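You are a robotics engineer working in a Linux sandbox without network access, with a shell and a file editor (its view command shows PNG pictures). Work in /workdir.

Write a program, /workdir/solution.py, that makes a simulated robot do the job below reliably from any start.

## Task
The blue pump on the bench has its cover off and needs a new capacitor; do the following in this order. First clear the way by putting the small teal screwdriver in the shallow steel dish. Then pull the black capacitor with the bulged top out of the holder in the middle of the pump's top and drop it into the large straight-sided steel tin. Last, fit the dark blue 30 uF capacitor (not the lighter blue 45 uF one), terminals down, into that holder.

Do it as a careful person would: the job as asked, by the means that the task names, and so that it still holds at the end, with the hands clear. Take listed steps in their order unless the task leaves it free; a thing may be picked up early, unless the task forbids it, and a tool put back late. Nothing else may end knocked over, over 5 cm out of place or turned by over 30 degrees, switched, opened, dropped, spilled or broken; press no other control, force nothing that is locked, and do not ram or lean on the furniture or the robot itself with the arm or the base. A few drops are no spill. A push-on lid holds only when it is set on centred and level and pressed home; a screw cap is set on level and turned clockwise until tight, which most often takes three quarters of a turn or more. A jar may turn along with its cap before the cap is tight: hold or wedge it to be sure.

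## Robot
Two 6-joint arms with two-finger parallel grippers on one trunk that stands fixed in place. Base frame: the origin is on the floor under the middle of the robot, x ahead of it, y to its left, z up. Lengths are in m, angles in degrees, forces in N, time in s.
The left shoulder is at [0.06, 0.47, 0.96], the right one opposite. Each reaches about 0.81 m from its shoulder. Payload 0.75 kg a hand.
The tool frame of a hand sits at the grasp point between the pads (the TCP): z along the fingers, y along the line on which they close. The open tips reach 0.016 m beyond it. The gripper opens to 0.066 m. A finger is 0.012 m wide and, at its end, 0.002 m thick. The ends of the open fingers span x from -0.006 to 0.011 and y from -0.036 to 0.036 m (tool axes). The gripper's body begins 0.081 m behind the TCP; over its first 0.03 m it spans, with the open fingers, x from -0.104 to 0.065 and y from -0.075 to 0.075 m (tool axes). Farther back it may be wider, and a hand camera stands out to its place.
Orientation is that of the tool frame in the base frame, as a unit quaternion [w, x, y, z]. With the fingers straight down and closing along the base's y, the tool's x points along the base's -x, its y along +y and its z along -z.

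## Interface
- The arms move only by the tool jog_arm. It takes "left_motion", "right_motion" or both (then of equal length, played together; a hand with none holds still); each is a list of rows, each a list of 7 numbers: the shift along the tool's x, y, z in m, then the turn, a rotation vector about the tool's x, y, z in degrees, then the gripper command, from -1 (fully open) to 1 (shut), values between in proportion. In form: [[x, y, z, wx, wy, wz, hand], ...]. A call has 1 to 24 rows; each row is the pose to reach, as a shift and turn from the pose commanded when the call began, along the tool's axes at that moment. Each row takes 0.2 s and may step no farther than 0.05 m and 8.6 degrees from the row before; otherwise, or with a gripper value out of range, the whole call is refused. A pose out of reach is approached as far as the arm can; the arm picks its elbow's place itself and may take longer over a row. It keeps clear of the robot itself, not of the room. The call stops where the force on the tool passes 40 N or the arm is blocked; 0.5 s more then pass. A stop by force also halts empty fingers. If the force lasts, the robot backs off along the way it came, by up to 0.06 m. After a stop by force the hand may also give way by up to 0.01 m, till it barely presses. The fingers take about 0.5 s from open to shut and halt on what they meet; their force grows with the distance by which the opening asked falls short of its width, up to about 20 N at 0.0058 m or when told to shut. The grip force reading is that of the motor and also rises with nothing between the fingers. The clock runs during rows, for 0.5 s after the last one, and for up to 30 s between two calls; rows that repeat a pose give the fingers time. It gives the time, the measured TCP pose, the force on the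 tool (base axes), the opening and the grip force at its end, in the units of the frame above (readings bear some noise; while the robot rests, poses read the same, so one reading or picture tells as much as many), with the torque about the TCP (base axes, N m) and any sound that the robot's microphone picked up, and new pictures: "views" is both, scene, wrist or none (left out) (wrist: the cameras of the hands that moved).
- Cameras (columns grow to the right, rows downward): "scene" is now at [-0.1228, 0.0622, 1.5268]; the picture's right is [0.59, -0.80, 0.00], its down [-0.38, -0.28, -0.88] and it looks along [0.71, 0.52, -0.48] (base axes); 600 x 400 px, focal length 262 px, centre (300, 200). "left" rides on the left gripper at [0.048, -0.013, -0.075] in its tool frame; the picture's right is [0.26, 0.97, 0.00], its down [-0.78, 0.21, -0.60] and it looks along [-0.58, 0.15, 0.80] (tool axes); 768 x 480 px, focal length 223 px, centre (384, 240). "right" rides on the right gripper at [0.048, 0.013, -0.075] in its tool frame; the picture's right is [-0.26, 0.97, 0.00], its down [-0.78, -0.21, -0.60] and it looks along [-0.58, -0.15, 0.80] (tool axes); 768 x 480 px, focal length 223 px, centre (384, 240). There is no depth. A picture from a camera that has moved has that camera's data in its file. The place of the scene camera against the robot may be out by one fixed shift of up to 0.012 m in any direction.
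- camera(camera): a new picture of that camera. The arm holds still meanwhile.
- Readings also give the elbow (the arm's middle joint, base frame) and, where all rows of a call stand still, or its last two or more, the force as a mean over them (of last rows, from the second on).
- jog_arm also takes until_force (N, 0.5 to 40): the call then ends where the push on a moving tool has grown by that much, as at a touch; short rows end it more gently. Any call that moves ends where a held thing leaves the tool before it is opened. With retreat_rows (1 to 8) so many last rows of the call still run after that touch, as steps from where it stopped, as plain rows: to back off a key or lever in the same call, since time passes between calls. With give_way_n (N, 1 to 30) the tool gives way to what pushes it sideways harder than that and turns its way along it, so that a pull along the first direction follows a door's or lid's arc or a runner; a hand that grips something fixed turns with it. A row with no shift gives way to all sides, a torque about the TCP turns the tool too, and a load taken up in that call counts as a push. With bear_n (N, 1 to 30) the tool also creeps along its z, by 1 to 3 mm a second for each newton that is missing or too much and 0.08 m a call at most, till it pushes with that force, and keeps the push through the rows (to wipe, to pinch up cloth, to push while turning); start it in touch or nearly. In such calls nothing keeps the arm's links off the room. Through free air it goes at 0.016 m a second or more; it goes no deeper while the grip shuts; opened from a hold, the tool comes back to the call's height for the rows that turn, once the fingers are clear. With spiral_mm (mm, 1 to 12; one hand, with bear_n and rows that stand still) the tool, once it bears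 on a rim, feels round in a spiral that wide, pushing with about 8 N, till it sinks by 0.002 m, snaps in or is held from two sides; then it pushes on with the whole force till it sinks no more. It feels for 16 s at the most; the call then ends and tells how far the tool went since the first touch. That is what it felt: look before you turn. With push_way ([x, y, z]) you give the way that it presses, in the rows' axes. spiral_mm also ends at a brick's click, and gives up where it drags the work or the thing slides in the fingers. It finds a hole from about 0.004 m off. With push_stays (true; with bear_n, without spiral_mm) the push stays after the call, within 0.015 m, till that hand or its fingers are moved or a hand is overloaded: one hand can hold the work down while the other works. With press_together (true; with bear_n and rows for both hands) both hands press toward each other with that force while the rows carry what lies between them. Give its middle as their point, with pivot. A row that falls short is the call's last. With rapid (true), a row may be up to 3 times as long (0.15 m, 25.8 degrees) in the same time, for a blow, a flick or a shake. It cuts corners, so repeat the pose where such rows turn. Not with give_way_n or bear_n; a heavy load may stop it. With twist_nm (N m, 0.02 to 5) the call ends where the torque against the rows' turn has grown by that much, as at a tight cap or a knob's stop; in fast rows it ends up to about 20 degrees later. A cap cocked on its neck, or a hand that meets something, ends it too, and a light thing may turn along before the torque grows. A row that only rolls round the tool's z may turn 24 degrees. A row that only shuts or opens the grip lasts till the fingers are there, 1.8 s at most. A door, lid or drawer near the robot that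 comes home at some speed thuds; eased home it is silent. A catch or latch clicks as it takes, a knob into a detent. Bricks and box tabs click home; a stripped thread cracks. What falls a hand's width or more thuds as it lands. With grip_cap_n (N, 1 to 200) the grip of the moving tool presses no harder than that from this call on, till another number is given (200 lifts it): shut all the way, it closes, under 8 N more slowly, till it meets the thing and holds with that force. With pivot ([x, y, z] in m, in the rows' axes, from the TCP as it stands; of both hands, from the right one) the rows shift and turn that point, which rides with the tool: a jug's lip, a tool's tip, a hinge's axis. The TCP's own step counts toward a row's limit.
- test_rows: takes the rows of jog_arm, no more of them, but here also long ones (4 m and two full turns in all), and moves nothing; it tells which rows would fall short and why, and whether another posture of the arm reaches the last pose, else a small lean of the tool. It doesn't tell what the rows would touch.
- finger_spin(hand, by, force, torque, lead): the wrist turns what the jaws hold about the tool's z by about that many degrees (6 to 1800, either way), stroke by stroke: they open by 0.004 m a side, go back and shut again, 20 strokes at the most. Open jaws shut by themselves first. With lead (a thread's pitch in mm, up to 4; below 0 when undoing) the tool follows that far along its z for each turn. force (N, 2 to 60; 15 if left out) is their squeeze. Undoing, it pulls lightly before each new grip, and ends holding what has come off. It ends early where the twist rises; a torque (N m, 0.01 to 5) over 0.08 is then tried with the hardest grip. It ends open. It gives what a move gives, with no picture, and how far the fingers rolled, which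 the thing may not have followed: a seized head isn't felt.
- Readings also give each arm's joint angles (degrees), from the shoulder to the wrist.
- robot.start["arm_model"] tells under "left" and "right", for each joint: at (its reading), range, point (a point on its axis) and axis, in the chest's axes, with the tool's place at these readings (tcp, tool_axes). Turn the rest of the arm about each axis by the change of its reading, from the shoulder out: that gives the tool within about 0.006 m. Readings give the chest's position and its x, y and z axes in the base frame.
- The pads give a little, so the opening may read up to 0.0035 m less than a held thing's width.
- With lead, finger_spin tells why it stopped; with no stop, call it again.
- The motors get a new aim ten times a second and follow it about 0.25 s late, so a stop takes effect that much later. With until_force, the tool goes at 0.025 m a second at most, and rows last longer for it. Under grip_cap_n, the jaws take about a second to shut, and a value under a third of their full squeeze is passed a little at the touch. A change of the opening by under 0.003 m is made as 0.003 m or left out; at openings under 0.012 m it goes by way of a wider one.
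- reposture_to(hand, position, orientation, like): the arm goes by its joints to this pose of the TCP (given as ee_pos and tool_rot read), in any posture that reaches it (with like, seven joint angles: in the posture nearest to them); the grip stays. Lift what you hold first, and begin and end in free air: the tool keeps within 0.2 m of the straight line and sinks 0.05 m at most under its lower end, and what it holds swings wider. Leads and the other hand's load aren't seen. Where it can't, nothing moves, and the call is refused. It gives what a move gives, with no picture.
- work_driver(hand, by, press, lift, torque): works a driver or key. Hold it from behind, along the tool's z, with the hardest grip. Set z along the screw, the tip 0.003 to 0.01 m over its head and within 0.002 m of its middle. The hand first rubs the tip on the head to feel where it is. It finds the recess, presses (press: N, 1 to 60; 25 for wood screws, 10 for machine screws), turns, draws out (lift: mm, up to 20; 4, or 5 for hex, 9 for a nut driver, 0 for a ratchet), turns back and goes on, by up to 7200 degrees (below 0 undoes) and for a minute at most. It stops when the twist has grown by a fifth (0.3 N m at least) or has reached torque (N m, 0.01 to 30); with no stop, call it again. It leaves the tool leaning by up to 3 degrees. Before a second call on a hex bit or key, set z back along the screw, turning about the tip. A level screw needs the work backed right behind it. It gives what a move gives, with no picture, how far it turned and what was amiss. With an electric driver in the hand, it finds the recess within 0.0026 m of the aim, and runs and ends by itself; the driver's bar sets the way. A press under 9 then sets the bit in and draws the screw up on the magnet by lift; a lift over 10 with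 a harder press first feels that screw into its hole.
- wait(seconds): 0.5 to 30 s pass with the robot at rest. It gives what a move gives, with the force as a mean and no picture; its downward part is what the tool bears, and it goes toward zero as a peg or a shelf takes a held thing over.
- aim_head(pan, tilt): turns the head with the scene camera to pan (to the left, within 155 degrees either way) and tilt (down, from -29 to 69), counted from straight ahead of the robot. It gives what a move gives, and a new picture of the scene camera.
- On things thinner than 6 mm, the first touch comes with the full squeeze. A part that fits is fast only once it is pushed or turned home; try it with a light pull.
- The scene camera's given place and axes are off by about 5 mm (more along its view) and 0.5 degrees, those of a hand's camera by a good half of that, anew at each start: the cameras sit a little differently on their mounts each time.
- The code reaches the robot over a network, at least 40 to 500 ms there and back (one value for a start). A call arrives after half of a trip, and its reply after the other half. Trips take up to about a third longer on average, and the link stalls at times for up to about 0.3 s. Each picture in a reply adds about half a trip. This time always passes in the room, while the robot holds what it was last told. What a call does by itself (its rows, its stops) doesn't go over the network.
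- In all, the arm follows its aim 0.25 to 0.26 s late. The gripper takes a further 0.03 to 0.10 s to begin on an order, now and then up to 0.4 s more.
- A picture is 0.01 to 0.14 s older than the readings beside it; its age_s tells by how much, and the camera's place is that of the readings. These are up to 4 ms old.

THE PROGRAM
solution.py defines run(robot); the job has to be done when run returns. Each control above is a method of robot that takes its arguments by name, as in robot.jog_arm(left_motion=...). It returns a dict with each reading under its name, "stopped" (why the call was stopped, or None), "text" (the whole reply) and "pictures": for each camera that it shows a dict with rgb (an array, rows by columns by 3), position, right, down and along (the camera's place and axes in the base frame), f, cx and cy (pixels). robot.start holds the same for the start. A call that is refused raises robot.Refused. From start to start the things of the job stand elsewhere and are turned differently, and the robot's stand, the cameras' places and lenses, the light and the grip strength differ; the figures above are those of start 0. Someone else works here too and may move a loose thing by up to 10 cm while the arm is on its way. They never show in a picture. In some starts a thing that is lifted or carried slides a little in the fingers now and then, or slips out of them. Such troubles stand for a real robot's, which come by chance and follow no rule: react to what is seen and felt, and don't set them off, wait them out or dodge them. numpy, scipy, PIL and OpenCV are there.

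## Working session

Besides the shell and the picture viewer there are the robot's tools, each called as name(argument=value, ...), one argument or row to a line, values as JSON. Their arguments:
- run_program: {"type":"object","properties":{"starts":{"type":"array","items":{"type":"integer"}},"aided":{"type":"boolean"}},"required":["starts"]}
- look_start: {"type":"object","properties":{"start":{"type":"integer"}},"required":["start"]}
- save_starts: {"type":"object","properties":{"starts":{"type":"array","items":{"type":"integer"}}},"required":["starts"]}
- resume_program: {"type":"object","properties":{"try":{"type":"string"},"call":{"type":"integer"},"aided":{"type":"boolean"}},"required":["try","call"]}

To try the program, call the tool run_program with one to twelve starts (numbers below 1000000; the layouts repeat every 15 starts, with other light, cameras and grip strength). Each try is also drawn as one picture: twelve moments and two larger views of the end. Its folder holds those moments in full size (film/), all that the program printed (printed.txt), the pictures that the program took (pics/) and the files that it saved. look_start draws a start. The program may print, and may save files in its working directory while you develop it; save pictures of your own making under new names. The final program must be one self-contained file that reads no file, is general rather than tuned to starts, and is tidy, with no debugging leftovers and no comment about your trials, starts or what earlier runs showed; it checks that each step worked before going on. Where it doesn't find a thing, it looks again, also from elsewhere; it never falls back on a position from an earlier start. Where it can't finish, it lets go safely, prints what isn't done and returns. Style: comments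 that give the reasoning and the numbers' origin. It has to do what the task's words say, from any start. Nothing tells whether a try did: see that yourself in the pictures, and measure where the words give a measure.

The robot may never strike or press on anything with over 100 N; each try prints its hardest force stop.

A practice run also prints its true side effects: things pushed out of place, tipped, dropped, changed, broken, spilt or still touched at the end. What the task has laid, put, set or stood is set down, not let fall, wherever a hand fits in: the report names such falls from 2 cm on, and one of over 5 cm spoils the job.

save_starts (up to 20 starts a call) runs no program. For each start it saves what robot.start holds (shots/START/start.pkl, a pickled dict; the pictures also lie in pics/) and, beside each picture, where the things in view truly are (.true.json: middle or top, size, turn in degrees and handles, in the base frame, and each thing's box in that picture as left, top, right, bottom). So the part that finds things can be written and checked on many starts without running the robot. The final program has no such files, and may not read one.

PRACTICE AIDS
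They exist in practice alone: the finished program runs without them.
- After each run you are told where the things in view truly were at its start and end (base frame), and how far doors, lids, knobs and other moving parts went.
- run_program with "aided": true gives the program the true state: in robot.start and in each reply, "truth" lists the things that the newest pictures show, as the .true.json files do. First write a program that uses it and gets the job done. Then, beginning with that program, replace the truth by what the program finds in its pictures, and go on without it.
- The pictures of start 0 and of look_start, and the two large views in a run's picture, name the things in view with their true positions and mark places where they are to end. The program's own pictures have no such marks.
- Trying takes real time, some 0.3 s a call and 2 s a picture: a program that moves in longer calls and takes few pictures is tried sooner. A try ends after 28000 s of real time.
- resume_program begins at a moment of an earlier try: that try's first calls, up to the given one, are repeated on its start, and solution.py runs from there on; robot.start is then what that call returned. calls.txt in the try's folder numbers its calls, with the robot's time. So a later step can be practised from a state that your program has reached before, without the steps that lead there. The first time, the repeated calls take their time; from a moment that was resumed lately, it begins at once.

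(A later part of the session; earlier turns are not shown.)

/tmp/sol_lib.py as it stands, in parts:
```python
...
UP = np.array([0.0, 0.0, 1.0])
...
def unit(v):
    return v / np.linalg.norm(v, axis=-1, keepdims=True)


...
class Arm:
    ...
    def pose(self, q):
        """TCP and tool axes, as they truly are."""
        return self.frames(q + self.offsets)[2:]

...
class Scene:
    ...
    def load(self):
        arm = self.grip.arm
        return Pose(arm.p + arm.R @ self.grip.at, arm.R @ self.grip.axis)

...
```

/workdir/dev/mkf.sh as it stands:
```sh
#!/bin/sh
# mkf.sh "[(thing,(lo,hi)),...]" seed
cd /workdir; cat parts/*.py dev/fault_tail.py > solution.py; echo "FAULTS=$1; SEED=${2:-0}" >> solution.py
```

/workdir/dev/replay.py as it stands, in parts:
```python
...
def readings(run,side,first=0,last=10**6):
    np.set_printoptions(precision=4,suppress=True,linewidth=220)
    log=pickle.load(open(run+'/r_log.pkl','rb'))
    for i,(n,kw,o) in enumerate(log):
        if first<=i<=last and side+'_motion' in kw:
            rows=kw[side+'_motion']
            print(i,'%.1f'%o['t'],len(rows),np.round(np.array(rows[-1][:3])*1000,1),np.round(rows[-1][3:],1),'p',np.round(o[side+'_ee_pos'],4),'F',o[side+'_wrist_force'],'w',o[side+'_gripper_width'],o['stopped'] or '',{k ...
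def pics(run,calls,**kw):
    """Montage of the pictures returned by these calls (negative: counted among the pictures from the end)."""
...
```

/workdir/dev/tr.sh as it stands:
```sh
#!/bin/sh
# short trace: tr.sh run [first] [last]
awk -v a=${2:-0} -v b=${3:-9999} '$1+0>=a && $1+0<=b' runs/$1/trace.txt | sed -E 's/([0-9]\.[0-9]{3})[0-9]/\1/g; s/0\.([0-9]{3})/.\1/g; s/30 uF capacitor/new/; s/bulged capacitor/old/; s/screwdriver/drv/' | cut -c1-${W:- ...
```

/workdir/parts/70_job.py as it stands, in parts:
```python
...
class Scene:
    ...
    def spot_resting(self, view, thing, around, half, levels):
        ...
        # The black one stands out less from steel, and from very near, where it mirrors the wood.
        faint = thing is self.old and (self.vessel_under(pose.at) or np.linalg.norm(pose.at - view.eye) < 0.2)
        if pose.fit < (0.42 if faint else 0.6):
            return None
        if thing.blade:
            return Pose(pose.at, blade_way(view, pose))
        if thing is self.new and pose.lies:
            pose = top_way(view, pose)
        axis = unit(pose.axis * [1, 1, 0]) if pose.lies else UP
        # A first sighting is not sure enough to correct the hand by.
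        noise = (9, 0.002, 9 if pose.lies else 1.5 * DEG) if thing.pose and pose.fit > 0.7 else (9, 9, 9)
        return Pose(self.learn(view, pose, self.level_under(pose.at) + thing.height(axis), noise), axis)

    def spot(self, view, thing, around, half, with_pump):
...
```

```bash
cd /workdir && sed -n 15,26p runs/027_start3/calls.txt | cut -c1-220; python3 - <<'E'
from dev.replay import *
readings('027_start3','right',16,40)
E
W=200 dev/tr.sh 027_start3 60 260 | grep -v "^[0-9]* deck" | head -120
```

```text
15 48.2 s camera
16 50.4 s jog_arm
17 51.3 s jog_arm
18 51.5 s camera
19 53.1 s jog_arm
20 54.0 s jog_arm
21 55.6 s jog_arm
22 57.4 s jog_arm
23 59.1 s jog_arm
24 68.4 s jog_arm
25 68.6 s camera
26 78.8 s jog_arm
64 load 0.66 [-.029 .003 .013] [.940 -.012 -.340]
64 slid 3.08
65 plan 1.18 None 1.18 right 19.94 0.00  True [.404 -.313 .785] 0.03 -59.70
67 trouble the right arm was stopped: FAULT
73 tin 0.28 1.00 [.402 -.319 .872]
73 in vessel old 0.00
73 old ((0.88 [.581 -.073 .800] [-.866 .500 .000]) (0.49 [.549 -.049 .800] [-.766 .642 .000]) (0.34 [.581 -.089 .820] [.000 .000 1.000]) (0.36 [.289 -.157 .800] [.000 1.000 .000]))
73 old 7 (0.91 [.586 -.062 .785] [.849 -.527 -.014])
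73 plan 9.02 7.07 1.95 right -168.00 0.00  True [.401 -.321 .785] 0.03 -60.00
75 old ((0.82 [.569 -.065 .800] [-.866 .500 .000]) (0.46 [.537 -.041 .800] [-.766 .642 .000]) (0.34 [.533 -.061 .820] [.000 .000 1.000]) (0.31 [.573 -.077 .820] [.000 .000 1.000]))
75 old 8 (0.80 [.576 -.064 .789] [-.852 .523 .020])
75 plan 10.18 8.05 2.13 right 12.00 1.20 tight True [.401 -.321 .785] 0.05 -36.00
78 old ((0.85 [.574 -.066 .800] [-.866 .500 .000]) (0.48 [.538 -.038 .800] [-.766 .642 .000]) (0.35 [.534 -.066 .820] [.000 .000 1.000]) (0.31 [.602 -.150 .800] [-.866 .500 .000]))
78 old 9 (0.73 [.578 -.064 .793] [-.851 .523 .017])
80 old ((0.86 [.575 -.063 .800] [-.866 .500 .000]) (0.42 [.535 -.063 .820] [.000 .000 1.000]) (0.40 [.611 -.087 .800] [-.866 .500 .000]) (0.39 [.539 -.039 .800] [-.766 .642 .000]))
80 old 9 (0.74 [.580 -.064 .796] [-.844 .535 .029])
91 load 0.56 [-.023 -.000 .015] [.984 .049 -.170]
91 slid 1.36
91 plan 1.76 None 1.76 right 9.82 0.00  True [.401 -.321 .785] 0.05 -48.53
92 trouble the right arm was stopped in row 3 (right hand): the held thing left the tool; the commanded pose is now the measured one
96 tin 0.28 1.00 [.405 -.316 .873]
96 in vessel old 0.00
96 old ((0.83 [.550 -.037 .800] [.866 .500 .000]) (0.55 [.526 -.061 .820] [.000 .000 1.000]) (0.44 [.566 -.045 .820] [.000 .000 1.000]) (0.45 [.578 -.005 .800] [.173 .984 .000]))
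96 old 5 (0.80 [.551 -.046 .817] [-.880 -.474 .012])
96 trouble no way is found to move the old
99 tin 0.37 1.00 [.405 -.315 .873]
99 in vessel old 0.00
99 old ((0.88 [.550 -.037 .800] [.939 .342 .000]) (0.51 [.526 -.061 .820] [.000 .000 1.000]) (0.50 [.570 -.037 .820] [.000 .000 1.000]) (0.46 [.578 -.005 .800] [.173 .984 .000]))
99 old 4 (0.76 [.551 -.045 .816] [-.928 -.371 -.013])
99 trouble no way is found to move the old
102 tin 0.31 1.00 [.405 -.315 .872]
102 in vessel old 0.04
102 old ((0.39 [.410 -.141 .812] [.642 .766 .000]) (0.31 [.402 -.161 .832] [.000 .000 1.000]))
102 old 3 (0.27 [.410 -.140 .814] [-.644 -.764 .001])
108 holder old 0.22 [-.002 -.003 .040] [.000 -.001 1.000]
108 old ((0.55 [.462 .122 1.133] [.000 .000 1.000]) (0.44 [.442 .022 1.113] [-.866 .500 .000]) (0.45 [.502 .138 1.133] [.000 .000 1.000]) (0.42 [.486 .126 1.113] [.766 .642 .000]))
108 old 6 (0.32 [.461 .126 1.117] [-.000 -.000 1.000])
108 old ((0.43 [.578 .170 .820] [.000 .000 1.000]) (0.36 [.386 -.145 .832] [.000 .000 1.000]) (0.32 [.402 .118 .820] [.000 .000 1.000]))
108 old 3 (0.50 [.417 .105 .820] [-.003 .013 .999])
113 holder old 0.39 [-.004 .002 .050] [.009 -.009 .999]
113 old ((0.46 [.458 .102 1.113] [.866 .500 .000]) (0.42 [.442 .090 1.133] [.000 .000 1.000]) (0.36 [.478 .002 1.113] [-.939 .342 .000]) (0.37 [.554 .106 1.133] [.000 .000 1.000]))
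113 old 6 (0.44 [.558 .109 1.139] [-.023 .069 .997])
113 old ()
113 old 0 None
115 holder old 0.25 [.002 -.000 .025] [.003 .006 1.000]
115 old ((0.45 [.426 .074 1.133] [.000 .000 1.000]) (0.41 [.442 .030 1.113] [-.342 .939 .000]) (0.43 [.438 .086 1.113] [.766 .642 .000]) (0.34 [.474 -.005 1.113] [-.866 .500 .000]))
115 old 5 (0.38 [.440 .031 1.112] [-.332 .943 -.004])
115 old ((0.34 [.570 -.153 .820] [.000 .000 1.000]) (0.32 [.650 -.165 .820] [.000 .000 1.000]))
115 old 2 (0.40 [.578 -.135 .814] [.006 .006 1.000])
118 tin 0.41 0.98 [.406 -.317 .873]
118 in vessel old 0.00
118 old ((0.38 [.306 -.065 .800] [.984 .173 .000]) (0.37 [.302 -.217 .820] [.000 .000 1.000]))
118 old 3 (0.32 [.309 -.067 .801] [.983 .180 .007])
123 old ((0.34 [.282 .034 .820] [.000 .000 1.000]))
123 old 1 (0.28 [.273 .029 .796] [.032 -.007 .999])
128 tin 0.78 1.00 [.407 -.320 .874]
128 in vessel old 0.00
128 old ((0.32 [.518 -.085 .820] [.000 .000 1.000]) (0.31 [.626 -.133 .800] [.642 .766 .000]) (0.41 [.302 -.333 .820] [.000 .000 1.000]) (0.37 [.302 -.313 .800] [.642 .766 .000]))
128 old 6 (0.28 [.301 -.325 .799] [.016 .019 .999])
132 holder old 0.00 [.000 .000 -.003] [.000 .000 1.000]
132 old ()
132 old 0 None
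132 old ()
132 old 0 None
138 tin 0.43 1.00 [.391 -.312 .872]
138 in vessel old 0.00
138 old ((0.44 [.262 -.361 .820] [.000 .000 1.000]))
138 old 1 (0.42 [.276 -.365 .837] [.054 .035 .997])
140 old ((0.75 [.502 -.045 .820] [.000 .000 1.000]) (0.40 [.370 -.161 .812] [.866 .500 .000]) (0.35 [.382 -.153 .832] [.000 .000 1.000]))
140 old 3 (0.39 [.361 -.163 .846] [-.011 .070 .997])
144 old ()
144 old 0 None
148 old ((0.52 [.490 -.065 .820] [.000 .000 1.000]) (0.35 [.486 -.053 .800] [.866 .500 .000]) (0.40 [.366 -.165 .832] [.000 .000 1.000]) (0.40 [.358 -.161 .812] [.984 .173 .000]))
148 old 5 (0.61 [.499 -.052 .820] [-.872 -.488 .002])
148 plan 7.22 5.65 1.57 right 28.00 0.00  True [.390 -.311 .785] 0.03 114.00
151 old ((0.64 [.510 -.065 .820] [.000 .000 1.000]) (0.35 [.502 -.065 .800] [.766 .642 .000]) (0.32 [.598 .046 .800] [.766 .642 .000]))
151 old 2 (0.24 [.493 -.071 .811] [.779 .626 -.003])
151 trouble the old is not where it was
155 tin 0.34 1.00 [.403 -.318 .871]
155 in vessel old 0.00
155 old ((0.39 [.406 -.149 .812] [.642 .766 .000]) (0.31 [.510 -.065 .800] [.866 .500 .000]) (0.30 [.586 .030 .800] [.000 1.000 .000]) (0.36 [.506 -.345 .800] [.000 1.000 .000]))
155 old 4 (0.28 [.404 -.152 .815] [.648 .761 -.002])
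159 holder old 0.37 [-.003 .003 .046] [.013 .005 .999]
159 old ((0.45 [.470 .138 1.133] [.000 .000 1.000]) (0.43 [.466 .134 1.113] [.500 .866 .000]) (0.36 [.486 .006 1.113] [.866 .500 .000]) (0.39 [.438 .102 1.133] [.000 .000 1.000]))
159 old 5 (0.45 [.471 .141 1.144] [.008 .020 .999])
159 plan inf 0.77 0.11 left 36.00 0.00  False [.361 .150 .780] 0.00 36.00
161 holder old 0.24 [.000 -.009 .004] [.000 -.000 1.000]
161 old ((0.39 [.425 .073 1.133] [.000 .000 1.000]) (0.39 [.421 .069 1.113] [.000 1.000 .000]) (0.40 [.473 .013 1.113] [-.939 .342 .000]) (0.32 [.445 .113 1.113] [.866 .500 .000]))
161 old 8 (0.29 [.443 .116 1.122] [.855 .518 -.005])
161 old ()
161 old 1 (0.00 [.477 .141 1.133] [.000 .000 1.000])
161 trouble the old is not where it was
164 tin 0.29 1.00 [.403 -.317 .871]
164 in vessel old 0.00
164 old ((0.39 [.398 -.153 .812] [.766 .642 .000]) (0.41 [.506 -.333 .800] [.000 1.000 .000]) (0.34 [.606 .058 .800] [.642 .766 .000]) (0.32 [.506 -.325 .820] [.000 .000 1.000]))
164 old 4 (0.41 [.525 -.325 .820] [.005 1.000 -.002])
168 holder old 0.37 [-.003 .002 .046] [.007 -.002 1.000]
168 old ((0.46 [.454 .102 1.113] [.766 .642 .000]) (0.41 [.558 .114 1.133] [.000 .000 1.000]) (0.37 [.446 .094 1.133] [.000 .000 1.000]) (0.33 [.470 .002 1.113] [1.000 .000 .000]))
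168 old 6 (0.41 [.569 .116 1.121] [-.022 .034 .999])
168 old ()
168 old 0 None
173 holder old 0.40 [-.002 .004 .050] [.001 -.012 .999]
173 old ((0.50 [.478 .142 1.133] [.000 .000 1.000]) (0.44 [.494 .130 1.113] [.984 .173 .000]) (0.36 [.562 .042 1.113] [.173 .984 .000]) (0.35 [.454 .014 1.113] [-.939 .342 .000]))
173 old 4 (0.30 [.567 .038 1.104] [-.176 -.984 -.000])
173 old ((0.34 [.566 .154 .820] [.000 .000 1.000]))
173 old 1 (0.31 [.548 .167 .819] [-.002 .000 1.000])
178 holder old 0.41 [-.020 .007 .001] [-.001 .006 1.000]
178 old ((0.54 [.426 .078 1.133] [.000 .000 1.000]) (0.43 [.454 .018 1.113] [-.766 .642 .000]) (0.44 [.442 .102 1.113] [.642 .766 .000]) (0.39 [.434 .062 1.113] [.000 1.000 .000]))
178 old 6 (0.35 [.440 .099 1.083] [-.584 -.811 .006])
178 old ((0.36 [.566 -.145 .820] [.000 .000 1.000]))
178 old 1 (0.18 [.566 -.145 .820] [.000 .000 1.000])
181 tin 0.43 0.98 [.404 -.320 .872]
181 in vessel old 0.00
181 old ((0.41 [.302 -.217 .820] [.000 .000 1.000]) (0.38 [.306 -.073 .800] [.984 .173 .000]) (0.37 [.314 -.081 .812] [.984 .173 .000]))
181 old 5 (0.35 [.305 -.064 .792] [.982 .188 .012])
186 old ()
186 old 0 None
191 tin 0.70 1.00 [.405 -.321 .872]
191 in vessel old 0.00
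191 old ((0.35 [.514 -.089 .820] [.000 .000 1.000]) (0.42 [.302 -.341 .820] [.000 .000 1.000]) (0.30 [.598 -.165 .820] [.000 .000 1.000]) (0.38 [.302 -.317 .800] [.500 .866 .000]))Traceback (most recent call last):
  File "<stdin>", line 2, in <module>
  File "/workdir/dev/replay.py", line 32, in readings
    log=pickle.load(open(run+'/r_log.pkl','rb'))
                    ~~~~^^^^^^^^^^^^^^^^^^^^^^^
FileNotFoundError: [Errno 2] No such file or directory: '027_start3/r_log.pkl'
```

```bash
cd /workdir && cat dev/replay.py; cat runs/027_start3/printed.txt | tail -5; ls runs/027_start3 runs/027_start3/film
```

```text
"""Replays a recorded try against the current parts (calls must come in the same order)."""
import pickle,sys
from dev.lib import *
import sol_lib
from dev.rec import fmt
class End(BaseException): pass
class Replay:
    class Refused(Exception): pass
    def __init__(s,run,upto=None):
        s.log=pickle.load(open(run+'/r_log.pkl','rb')); s.start=s.log[0][2]; s.i=0; s.upto=upto or len(s.log)-1
    def __getattr__(s,n):
        def g(**kw):
            if n=='test_rows': return {}
            if s.i>=s.upto: raise End('end of log at %s'%n)
            s.i+=1
            if s.log[s.i][0]!=n: raise End('call %d: %s, recorded %s'%(s.i,n,s.log[s.i][0]))
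            return s.log[s.i][2]
        return g
def replay(run,upto=None,quiet=False):
    r=Replay(run,upto); jobs=[]
    np.set_printoptions(precision=4,suppress=True,linewidth=220)
    init=Job.__init__
    def ini(self,*a): init(self,*a); jobs.append(self)
    Job.__init__=ini
    Scene.note=lambda self,*a: quiet or print(r.i,*map(fmt,a))
    try: sol_lib.run(r)
    except (End,Trouble) as e: print('ended',repr(e))
    Job.__init__=init
    return jobs[0],r
def readings(run,side,first=0,last=10**6):
    np.set_printoptions(precision=4,suppress=True,linewidth=220)
    log=pickle.load(open(run+'/r_log.pkl','rb'))
    for i,(n,kw,o) in enumerate(log):
        if first<=i<=last and side+'_motion' in kw:
            rows=kw[side+'_motion']
            print(i,'%.1f'%o['t'],len(rows),np.round(np.array(rows[-1][:3])*1000,1),np.round(rows[-1][3:],1),'p',np.round(o[side+'_ee_pos'],4),'F',o[side+'_wrist_force'],'w',o[side+'_gripper_width'],o['stopped'] or '',{k:v for k,v in kw.items() if 'motion' not in k and k!='push_way'} or '')
def pics(run,calls,**kw):
    """Montage of the pictures returned by these calls (negative: counted among the pictures from the end)."""
    log=pickle.load(open(run+'/r_log.pkl','rb')); has=[i for i,l in enumerate(log) if l[2].get('pictures')]; ims=[]
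    for c in calls:
        c=has[c] if c<0 else c
        a=np.array(list(log[c][2]['pictures'].values())[0]['rgb']).copy()
        x,y=(kw.get('crop') or (0,0))[:2]
        cv2.putText(a,str(c),(x+4,y+18),0,.6,(0,255,0),2); ims.append(a)
    mont(ims,'/workdir/pics/m.png',**kw)
def views(run,calls=None):
    log=pickle.load(open(run+'/r_log.pkl','rb')); arms={s:Arm(Fake(log[0][2]),s) for s in ('left','right')}; has=[i for i,l in enumerate(log) if l[0]=='camera' and l[1]['camera']!='scene']
    calls=has if calls is None else [has[c] if c<0 else c for c in calls]
    for i,(n,kw,o) in enumerate(log):
        if 'left_ee_pos' in o: [a.read(o) for a in arms.values()]
        if i in calls and i in has:
            arm=arms[kw['camera']]; v=View(o['pictures'][arm.side],arm.blockers(),arm); v.arm=arm; v.i=i
            yield v
Trying again, as the bulged capacitor is not where it was.
Trying again, as the bulged capacitor is not where it was.
Trying again, as the bulged capacitor is not where it was.
Trying again, as the search did not find the bulged capacitor.
All three steps are done.
runs/027_start3:
calls.txt
film
film.png
pics
printed.txt
r_log.pkl
r_notes.pkl
solution.py
trace.txt

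runs/027_start3/film:
00_0s.png
01_44s.png
02_79s.png
03_118s.png
04_179s.png
05_255s.png
06_358s.png
07_454s.png
08_610s.png
09_821s.png
10_912s.png
11_1047s.png
```

```bash
cd /workdir && python3 - <<'E'
from dev.replay import *
readings('runs/027_start3','right',16,40)
pics('runs/027_start3',[18,96,99,140,148,151],cols=2)
E
W=200 dev/tr.sh 027_start3 192 400 | grep -E "plan|trouble|load|slid" | head -60
```

```text
16 50.4 4 [-11.4  -0.1  39.6] [ 0.4 -0.1  0.2  0. ] p [0.469  0.0145 1.1205] F [-9.7, -14.8, -4.9] w 0.0321  
17 51.3 1 [ 18.6   3.7 -16.4] [0.6 2.1 1.1 0. ] p [0.471  0.0148 1.1232] F [-1.6, -3.4, -7.8] w 0.0321  
19 53.1 1 [-16.7  -0.7  23.7] [-1.  -2.  -0.7  0. ] p [0.4777 0.017  1.118 ] F [-13.4, -20.7, -9.7] w 0.0321  
20 54.0 1 [ 7.8  2.4 -8.7] [0.7 1.3 0.4 0. ] p [0.4802 0.0175 1.1157] F [10.1, 19.6, 7.6] w 0.0321  
21 55.6 4 [0. 0. 0.] [0. 0. 0. 1.] p [0.4802 0.0163 1.1193] F [6.3, 10.4, 4.0] w 0.0  
22 57.4 4 [0. 0. 0.] [0. 0. 0. 0.] p [0.4803 0.0161 1.1192] F [5.9, 10.7, 3.7] w 0.0321  
23 59.1 5 [ 11.8  -1.6 -53.6] [-0.1 -0.3 -0.3  0. ] p [0.447  0.0032 1.1507] F [12.7, 22.1, 8.2] w 0.0321  
24 68.4 2 [ 22.9  -4.7 -73.3] [ 0.2  0.6  0.8 -1. ] p [ 0.3989 -0.0104  1.2044] F [1.1, -1.6, -8.5] w 0.0659  
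26 78.8 3 [-23.7   6.   83. ] [ 1.7 -5.4 -2.7  0. ] p [0.4507 0.0037 1.1612] F [-8.8, -12.4, -5.9] w 0.0321  
27 79.8 1 [  3.4   5.7 -13.1] [ 0.4  0.7 -0.2  0. ] p [0.4502 0.0013 1.1543] F [13.0, 24.0, 9.2] w 0.0321  
28 80.7 1 [ 1.  -3.2 -4.5] [0.2 0.5 0.5 0. ] p [ 0.4476 -0.0015  1.1579] F [14.8, 23.0, 11.0] w 0.0321  
30 82.9 4 [-16.   -2.1  54.5] [-0.4 -0.9 -0.   0. ] p [0.4714 0.0126 1.1325] F [-12.9, -19.8, -10.6] w 0.0321  
31 83.8 1 [ 3.7  4.2 -8.6] [ 0.2  0.4 -0.3  0. ] p [0.4727 0.0119 1.1217] F [13.3, 23.6, 9.1] w 0.0321  
32 84.7 1 [ 7.4 -2.7 -7.5] [0.2 0.8 0.7 0. ] p [0.4717 0.0112 1.1251] F [0.1, -1.3, -7.4] w 0.0321  
34 86.5 1 [-10.7  -2.4  27.5] [-0.3 -0.9 -0.3  0. ] p [0.4768 0.0159 1.1248] F [-14.1, -21.1, -10.5] w 0.0321  
35 87.4 1 [-3.2  1.7  6. ] [-0.7 -0.8 -0.4  0. ] p [0.4809 0.0176 1.119 ] F [-14.5, -21.7, -10.5] w 0.0321  
36 88.3 1 [  6.4   2.8 -11.1] [0.7 1.4 0.2 0. ] p [0.481  0.0184 1.1078] F [15.4, 26.2, 8.4] w 0.0321  
37 90.0 4 [0. 0. 0.] [0. 0. 0. 1.] p [0.4768 0.023  1.1101] F [14.2, 26.6, 6.8] w 0.013  
38 91.3 3 [14.4 -3.4 -6.7] [-0.4 -1.2 -0.5  1. ] p [0.4799 0.0162 1.1441] F [-15.7, -23.3, -13.3] w 0.0124  
39 92.2 1 [-9.  -9.8  4.5] [ 1.1 -0.4 -0.9  1. ] p [0.4786 0.0217 1.1403] F [-1.1, -2.3, 2.3] w 0.0124  
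203 plan 1.77 0.91 0.86 right 44.00 0.00  True [.389 -.312 .785] 0.03 -18.00
205 plan 1.98 1.18 0.80 right 44.00 0.00  True [.394 -.315 .785] 0.03 -42.00
211 trouble the old is not where it was
261 plan 1.91 1.06 0.86 right 44.00 0.00  True [.389 -.314 .785] 0.03 -42.00
263 plan 2.01 1.17 0.84 right 40.00 0.00  True [.394 -.315 .785] 0.03 -42.00
265 trouble the old is not where it was
324 trouble the search did not find the old
329 plan 8.66 6.85 1.81 right 28.00 1.20 tight True [.402 -.319 .785] 0.03 -48.00
332 plan 10.97 7.86 3.11 right 152.00 1.20 tight True [.402 -.319 .785] 0.01 114.00
351 load 0.81 [.019 .003 .014] [-.886 .008 -.462]
351 slid -1.02
351 plan 3.29 None 3.29 right 152.48 0.00  True [.402 -.319 .785] 0.01 -59.25
354 load 0.58 [.019 .001 .024] [-.864 -.024 -.502]
354 plan 2.47 None 2.47 right 149.84 0.00  True [.396 -.301 .785] 0.01 -38.72
356 load 0.78 [.016 .002 .021] [-.843 -.015 -.536]
362 plan 5.37 0.99 0.20 right 36.00 0.00  False [.362 .156 .780] 0.00 36.00
364 plan 5.27 0.86 0.20 right 36.00 0.00  False [.362 .156 .780] 0.00 36.00
374 load 0.95 [-.022 .002 .019] [.818 .006 -.574]
374 slid 0.04
374 plan inf None 0.45 right 35.09 0.00  False [.362 .156 .780] 0.00 35.73
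383 load 0.96 [-.022 .002 .018] [.815 .009 -.578]
385 load 0.97 [-.022 .003 .019] [.814 .006 -.579]
391 plan 1.31 0.99 0.33 left 32.00 0.00  True [.504 .065 1.049] 0.00 -60.00
397 plan 1.05 0.72 0.33 left 32.00 0.00  True [.504 .065 1.049] 0.00 -60.00
```

View /workdir/pics/m.png

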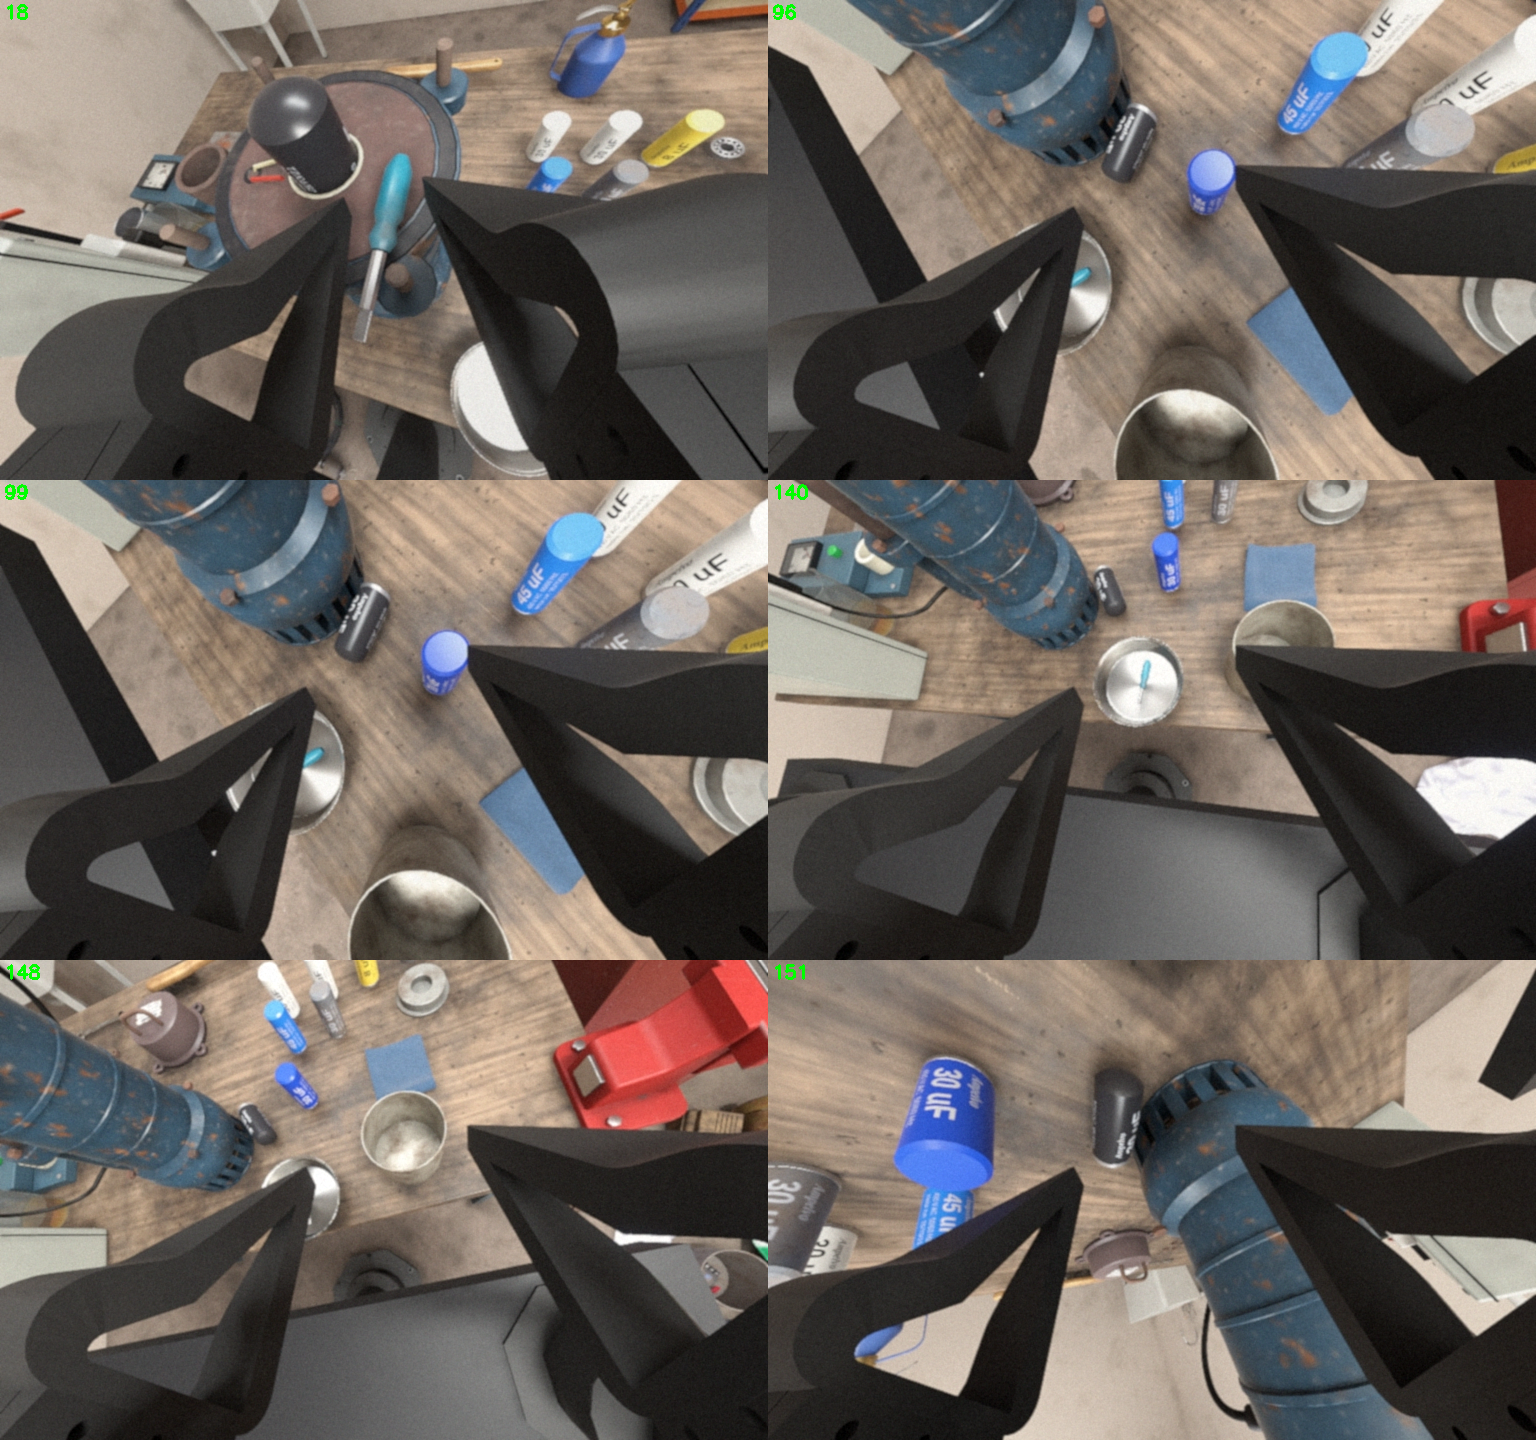

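```bash
cd /workdir && cp -r parts parts_v6 && python3 - <<'E'
from dev.ed import sub
sub('70','''        axis = unit(pose.axis * [1, 1, 0]) if pose.lies else UP
''','''        axis = unit(pose.axis * [1, 1, 0]) if pose.lies else UP
        if thing is self.old and thing.pose and axis @ thing.pose.axis < -0.5:
            # It does not matter which of its ends is which, as long as that stays the same.
            axis = -axis
''')
from dev.replay import *
log=pickle.load(open('runs/027_start6/r_log.pkl','rb')); has=[i for i,l in enumerate(log) if l[2].get('pictures')]
print(has)
E
grep -c missed runs/0*/printed.txt | grep -v ":0"; ls runs | wc -l; W=200 dev/tr.sh 027_start6 1 400 | grep -E "plan|trouble|load|slid" | head -40
```

```text
[0, 1, 2, 5, 7, 9, 11, 16, 19, 21, 30, 36, 39, 41, 46, 56, 60, 62, 67, 72, 75, 77, 83, 88, 93, 98, 100, 105, 110, 114, 124, 128, 131, 136, 141, 144, 146, 152, 157, 162, 166, 168, 171, 174, 178, 184, 188, 190, 195, 200, 203, 205, 210, 215, 220, 225, 227, 232, 236, 240]
runs/023_start4/printed.txt:2
runs/027_start3/printed.txt:1
80
5 plan 1.75 1.38 0.37 left 136.00 0.00  True [.471 .031 .792] 0.00 -18.00
7 plan 1.65 1.35 0.30 left 140.00 0.00  True [.471 .031 .792] 0.00 -24.00
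16 slid 0.00
16 plan 0.43 None 0.43 left 140.00 0.00  True [.471 .031 .792] 0.00 -24.00
19 plan 0.35 None 0.35 left 140.00 0.00  True [.456 .034 .792] 0.00 -24.00
30 plan 1.87 0.76 1.11 left 36.00 0.00  True [.439 -.142 .785] 0.03 -42.00
36 plan 1.71 0.61 1.11 left 36.00 0.00  True [.439 -.142 .785] 0.03 -42.00
46 load 0.67 [-.023 -.001 .018] [.825 .034 -.564]
46 slid 0.17
47 plan 1.45 None 1.45 left 34.36 0.00  True [.439 -.142 .785] 0.05 -73.34
49 trouble the left arm was stopped: FAULT
114 trouble the search did not find the old
178 trouble the search did not find the old
240 trouble the search did not find the old
```

View /workdir/runs/027_start6/film.png

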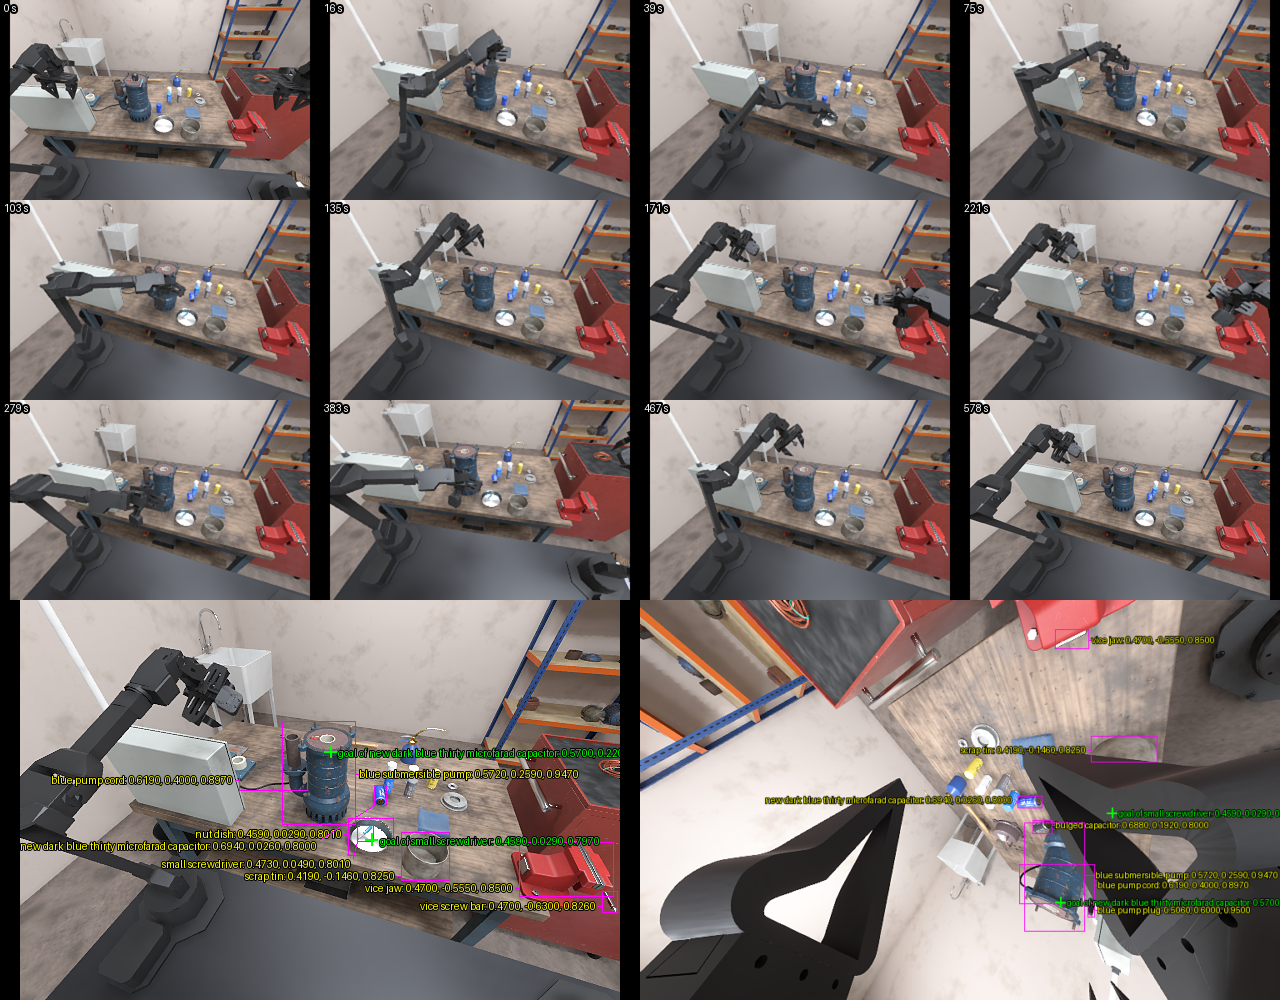

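```bash
cd /workdir && cat dev/fault_tail.py; cat dev/slips.py | head -40
```

```text
import sys, time
sys.path.insert(0,'/workdir')
from dev.rec import Rec, fmt
import hashlib
_run=run
class Faulty(Rec):
    """Practice only: slackens the grip once, when the load has gone a given way."""
    job=None
    def jog_arm(s,**kw):
        job=s.job; key=[k for k in kw if k.endswith('_motion')][0]
        if job.held and s.faults and job.held is job.things[s.faults[0][0]]:
            rows=kw[key]; arm=job.grip.arm
            gone=s.gone+np.cumsum(np.linalg.norm(np.diff(np.r_[[[0,0,0]],np.array(rows)[:,:3]],axis=0),axis=1))
            if gone[-1]>s.faults[0][1]:
                k=int(np.argmax(gone>s.faults[0][1])); s.faults.pop(0); s.gone=0
                last=rows[k][:6]; slack=1-2*(arm.width+.008)/.066
                kw={key:rows[:min(k+1,14)]+[last+[1.]]*2+[last+[slack]]*4+[last+[1.]]*3}
                o=s._r.jog_arm(**kw); o['stopped']=o['stopped'] or 'stopped: FAULT'
                s.log.append(('jog_arm',kw,o)); return o
            s.gone=gone[-1]
        elif not job.held: s.gone=0
        o=s._r.jog_arm(**kw); s.log.append(('jog_arm',kw,o)); return o
def run(robot):
    robot=Faulty(robot); f=open('trace.txt','w')
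    rnd=np.random.default_rng(int(hashlib.md5(np.asarray(robot.start['pictures']['scene']['rgb']).tobytes()).hexdigest()[:8],16)+SEED)
    robot.faults=[(k,rnd.uniform(*r)) for k,r in FAULTS]; robot.gone=0
    print('FAULTS',[(k,round(d,3)) for k,d in robot.faults])
    init=Job.__init__
    def ini(self,*a): init(self,*a); robot.job=self
    Job.__init__=ini
    def note(self,*a): print(len(robot.log)-1,*map(fmt,a),file=f,flush=True)
    Scene.note=note
    try: _run(robot)
    except Exception as e:
        import traceback; traceback.print_exc(file=f); print('CRASH',repr(e),[x.name for x in traceback.extract_tb(e.__traceback__)][2:])
    finally: robot.save(); print('cpu %.0f'%time.process_time(),file=f,flush=True)
import pickle,glob,os,sys,numpy as np
np.set_printoptions(precision=3,suppress=True,linewidth=200)
for run in sorted(glob.glob('runs/'+(sys.argv[1] if len(sys.argv)>1 else '0')+'*')):
    if not os.path.exists(run+'/r_log.pkl'): continue
    log=pickle.load(open(run+'/r_log.pkl','rb')); held={}
    for i,(n,kw,o) in enumerate(log):
        for s in ('left','right'):
            if s+'_motion' not in kw: continue
            w=o[s+'_gripper_width']; p=np.array(o[s+'_ee_pos']); shut=kw[s+'_motion'][-1][-1]>.99
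            if not shut: held.pop(s,None); continue
            if s not in held:
                if w>.005: held[s]=[(i,o['t'],p,w,o[s+'_gripper_force'])]
                continue
            h=held[s]; h.append((i,o['t'],p,w,o[s+'_gripper_force']))
            if w<.005:
                print(run[5:],s,'at',h[0][2],' '.join('| %d t%.1f dz%.0f dxy%.0f w%.1f f%.0f'%(a,t-h[0][1],(q-h[0][2])[2]*1e3,np.linalg.norm((q-h[0][2])[:2])*1e3,ww*1e3,f) for a,t,q,ww,f in h[-4:])); held.pop(s)
```

```bash
cd /workdir && sh dev/mkf.sh "[(2,(0.05,0.45))]" 1 && python3 -c "import solution"
```

```text
(no output)
```

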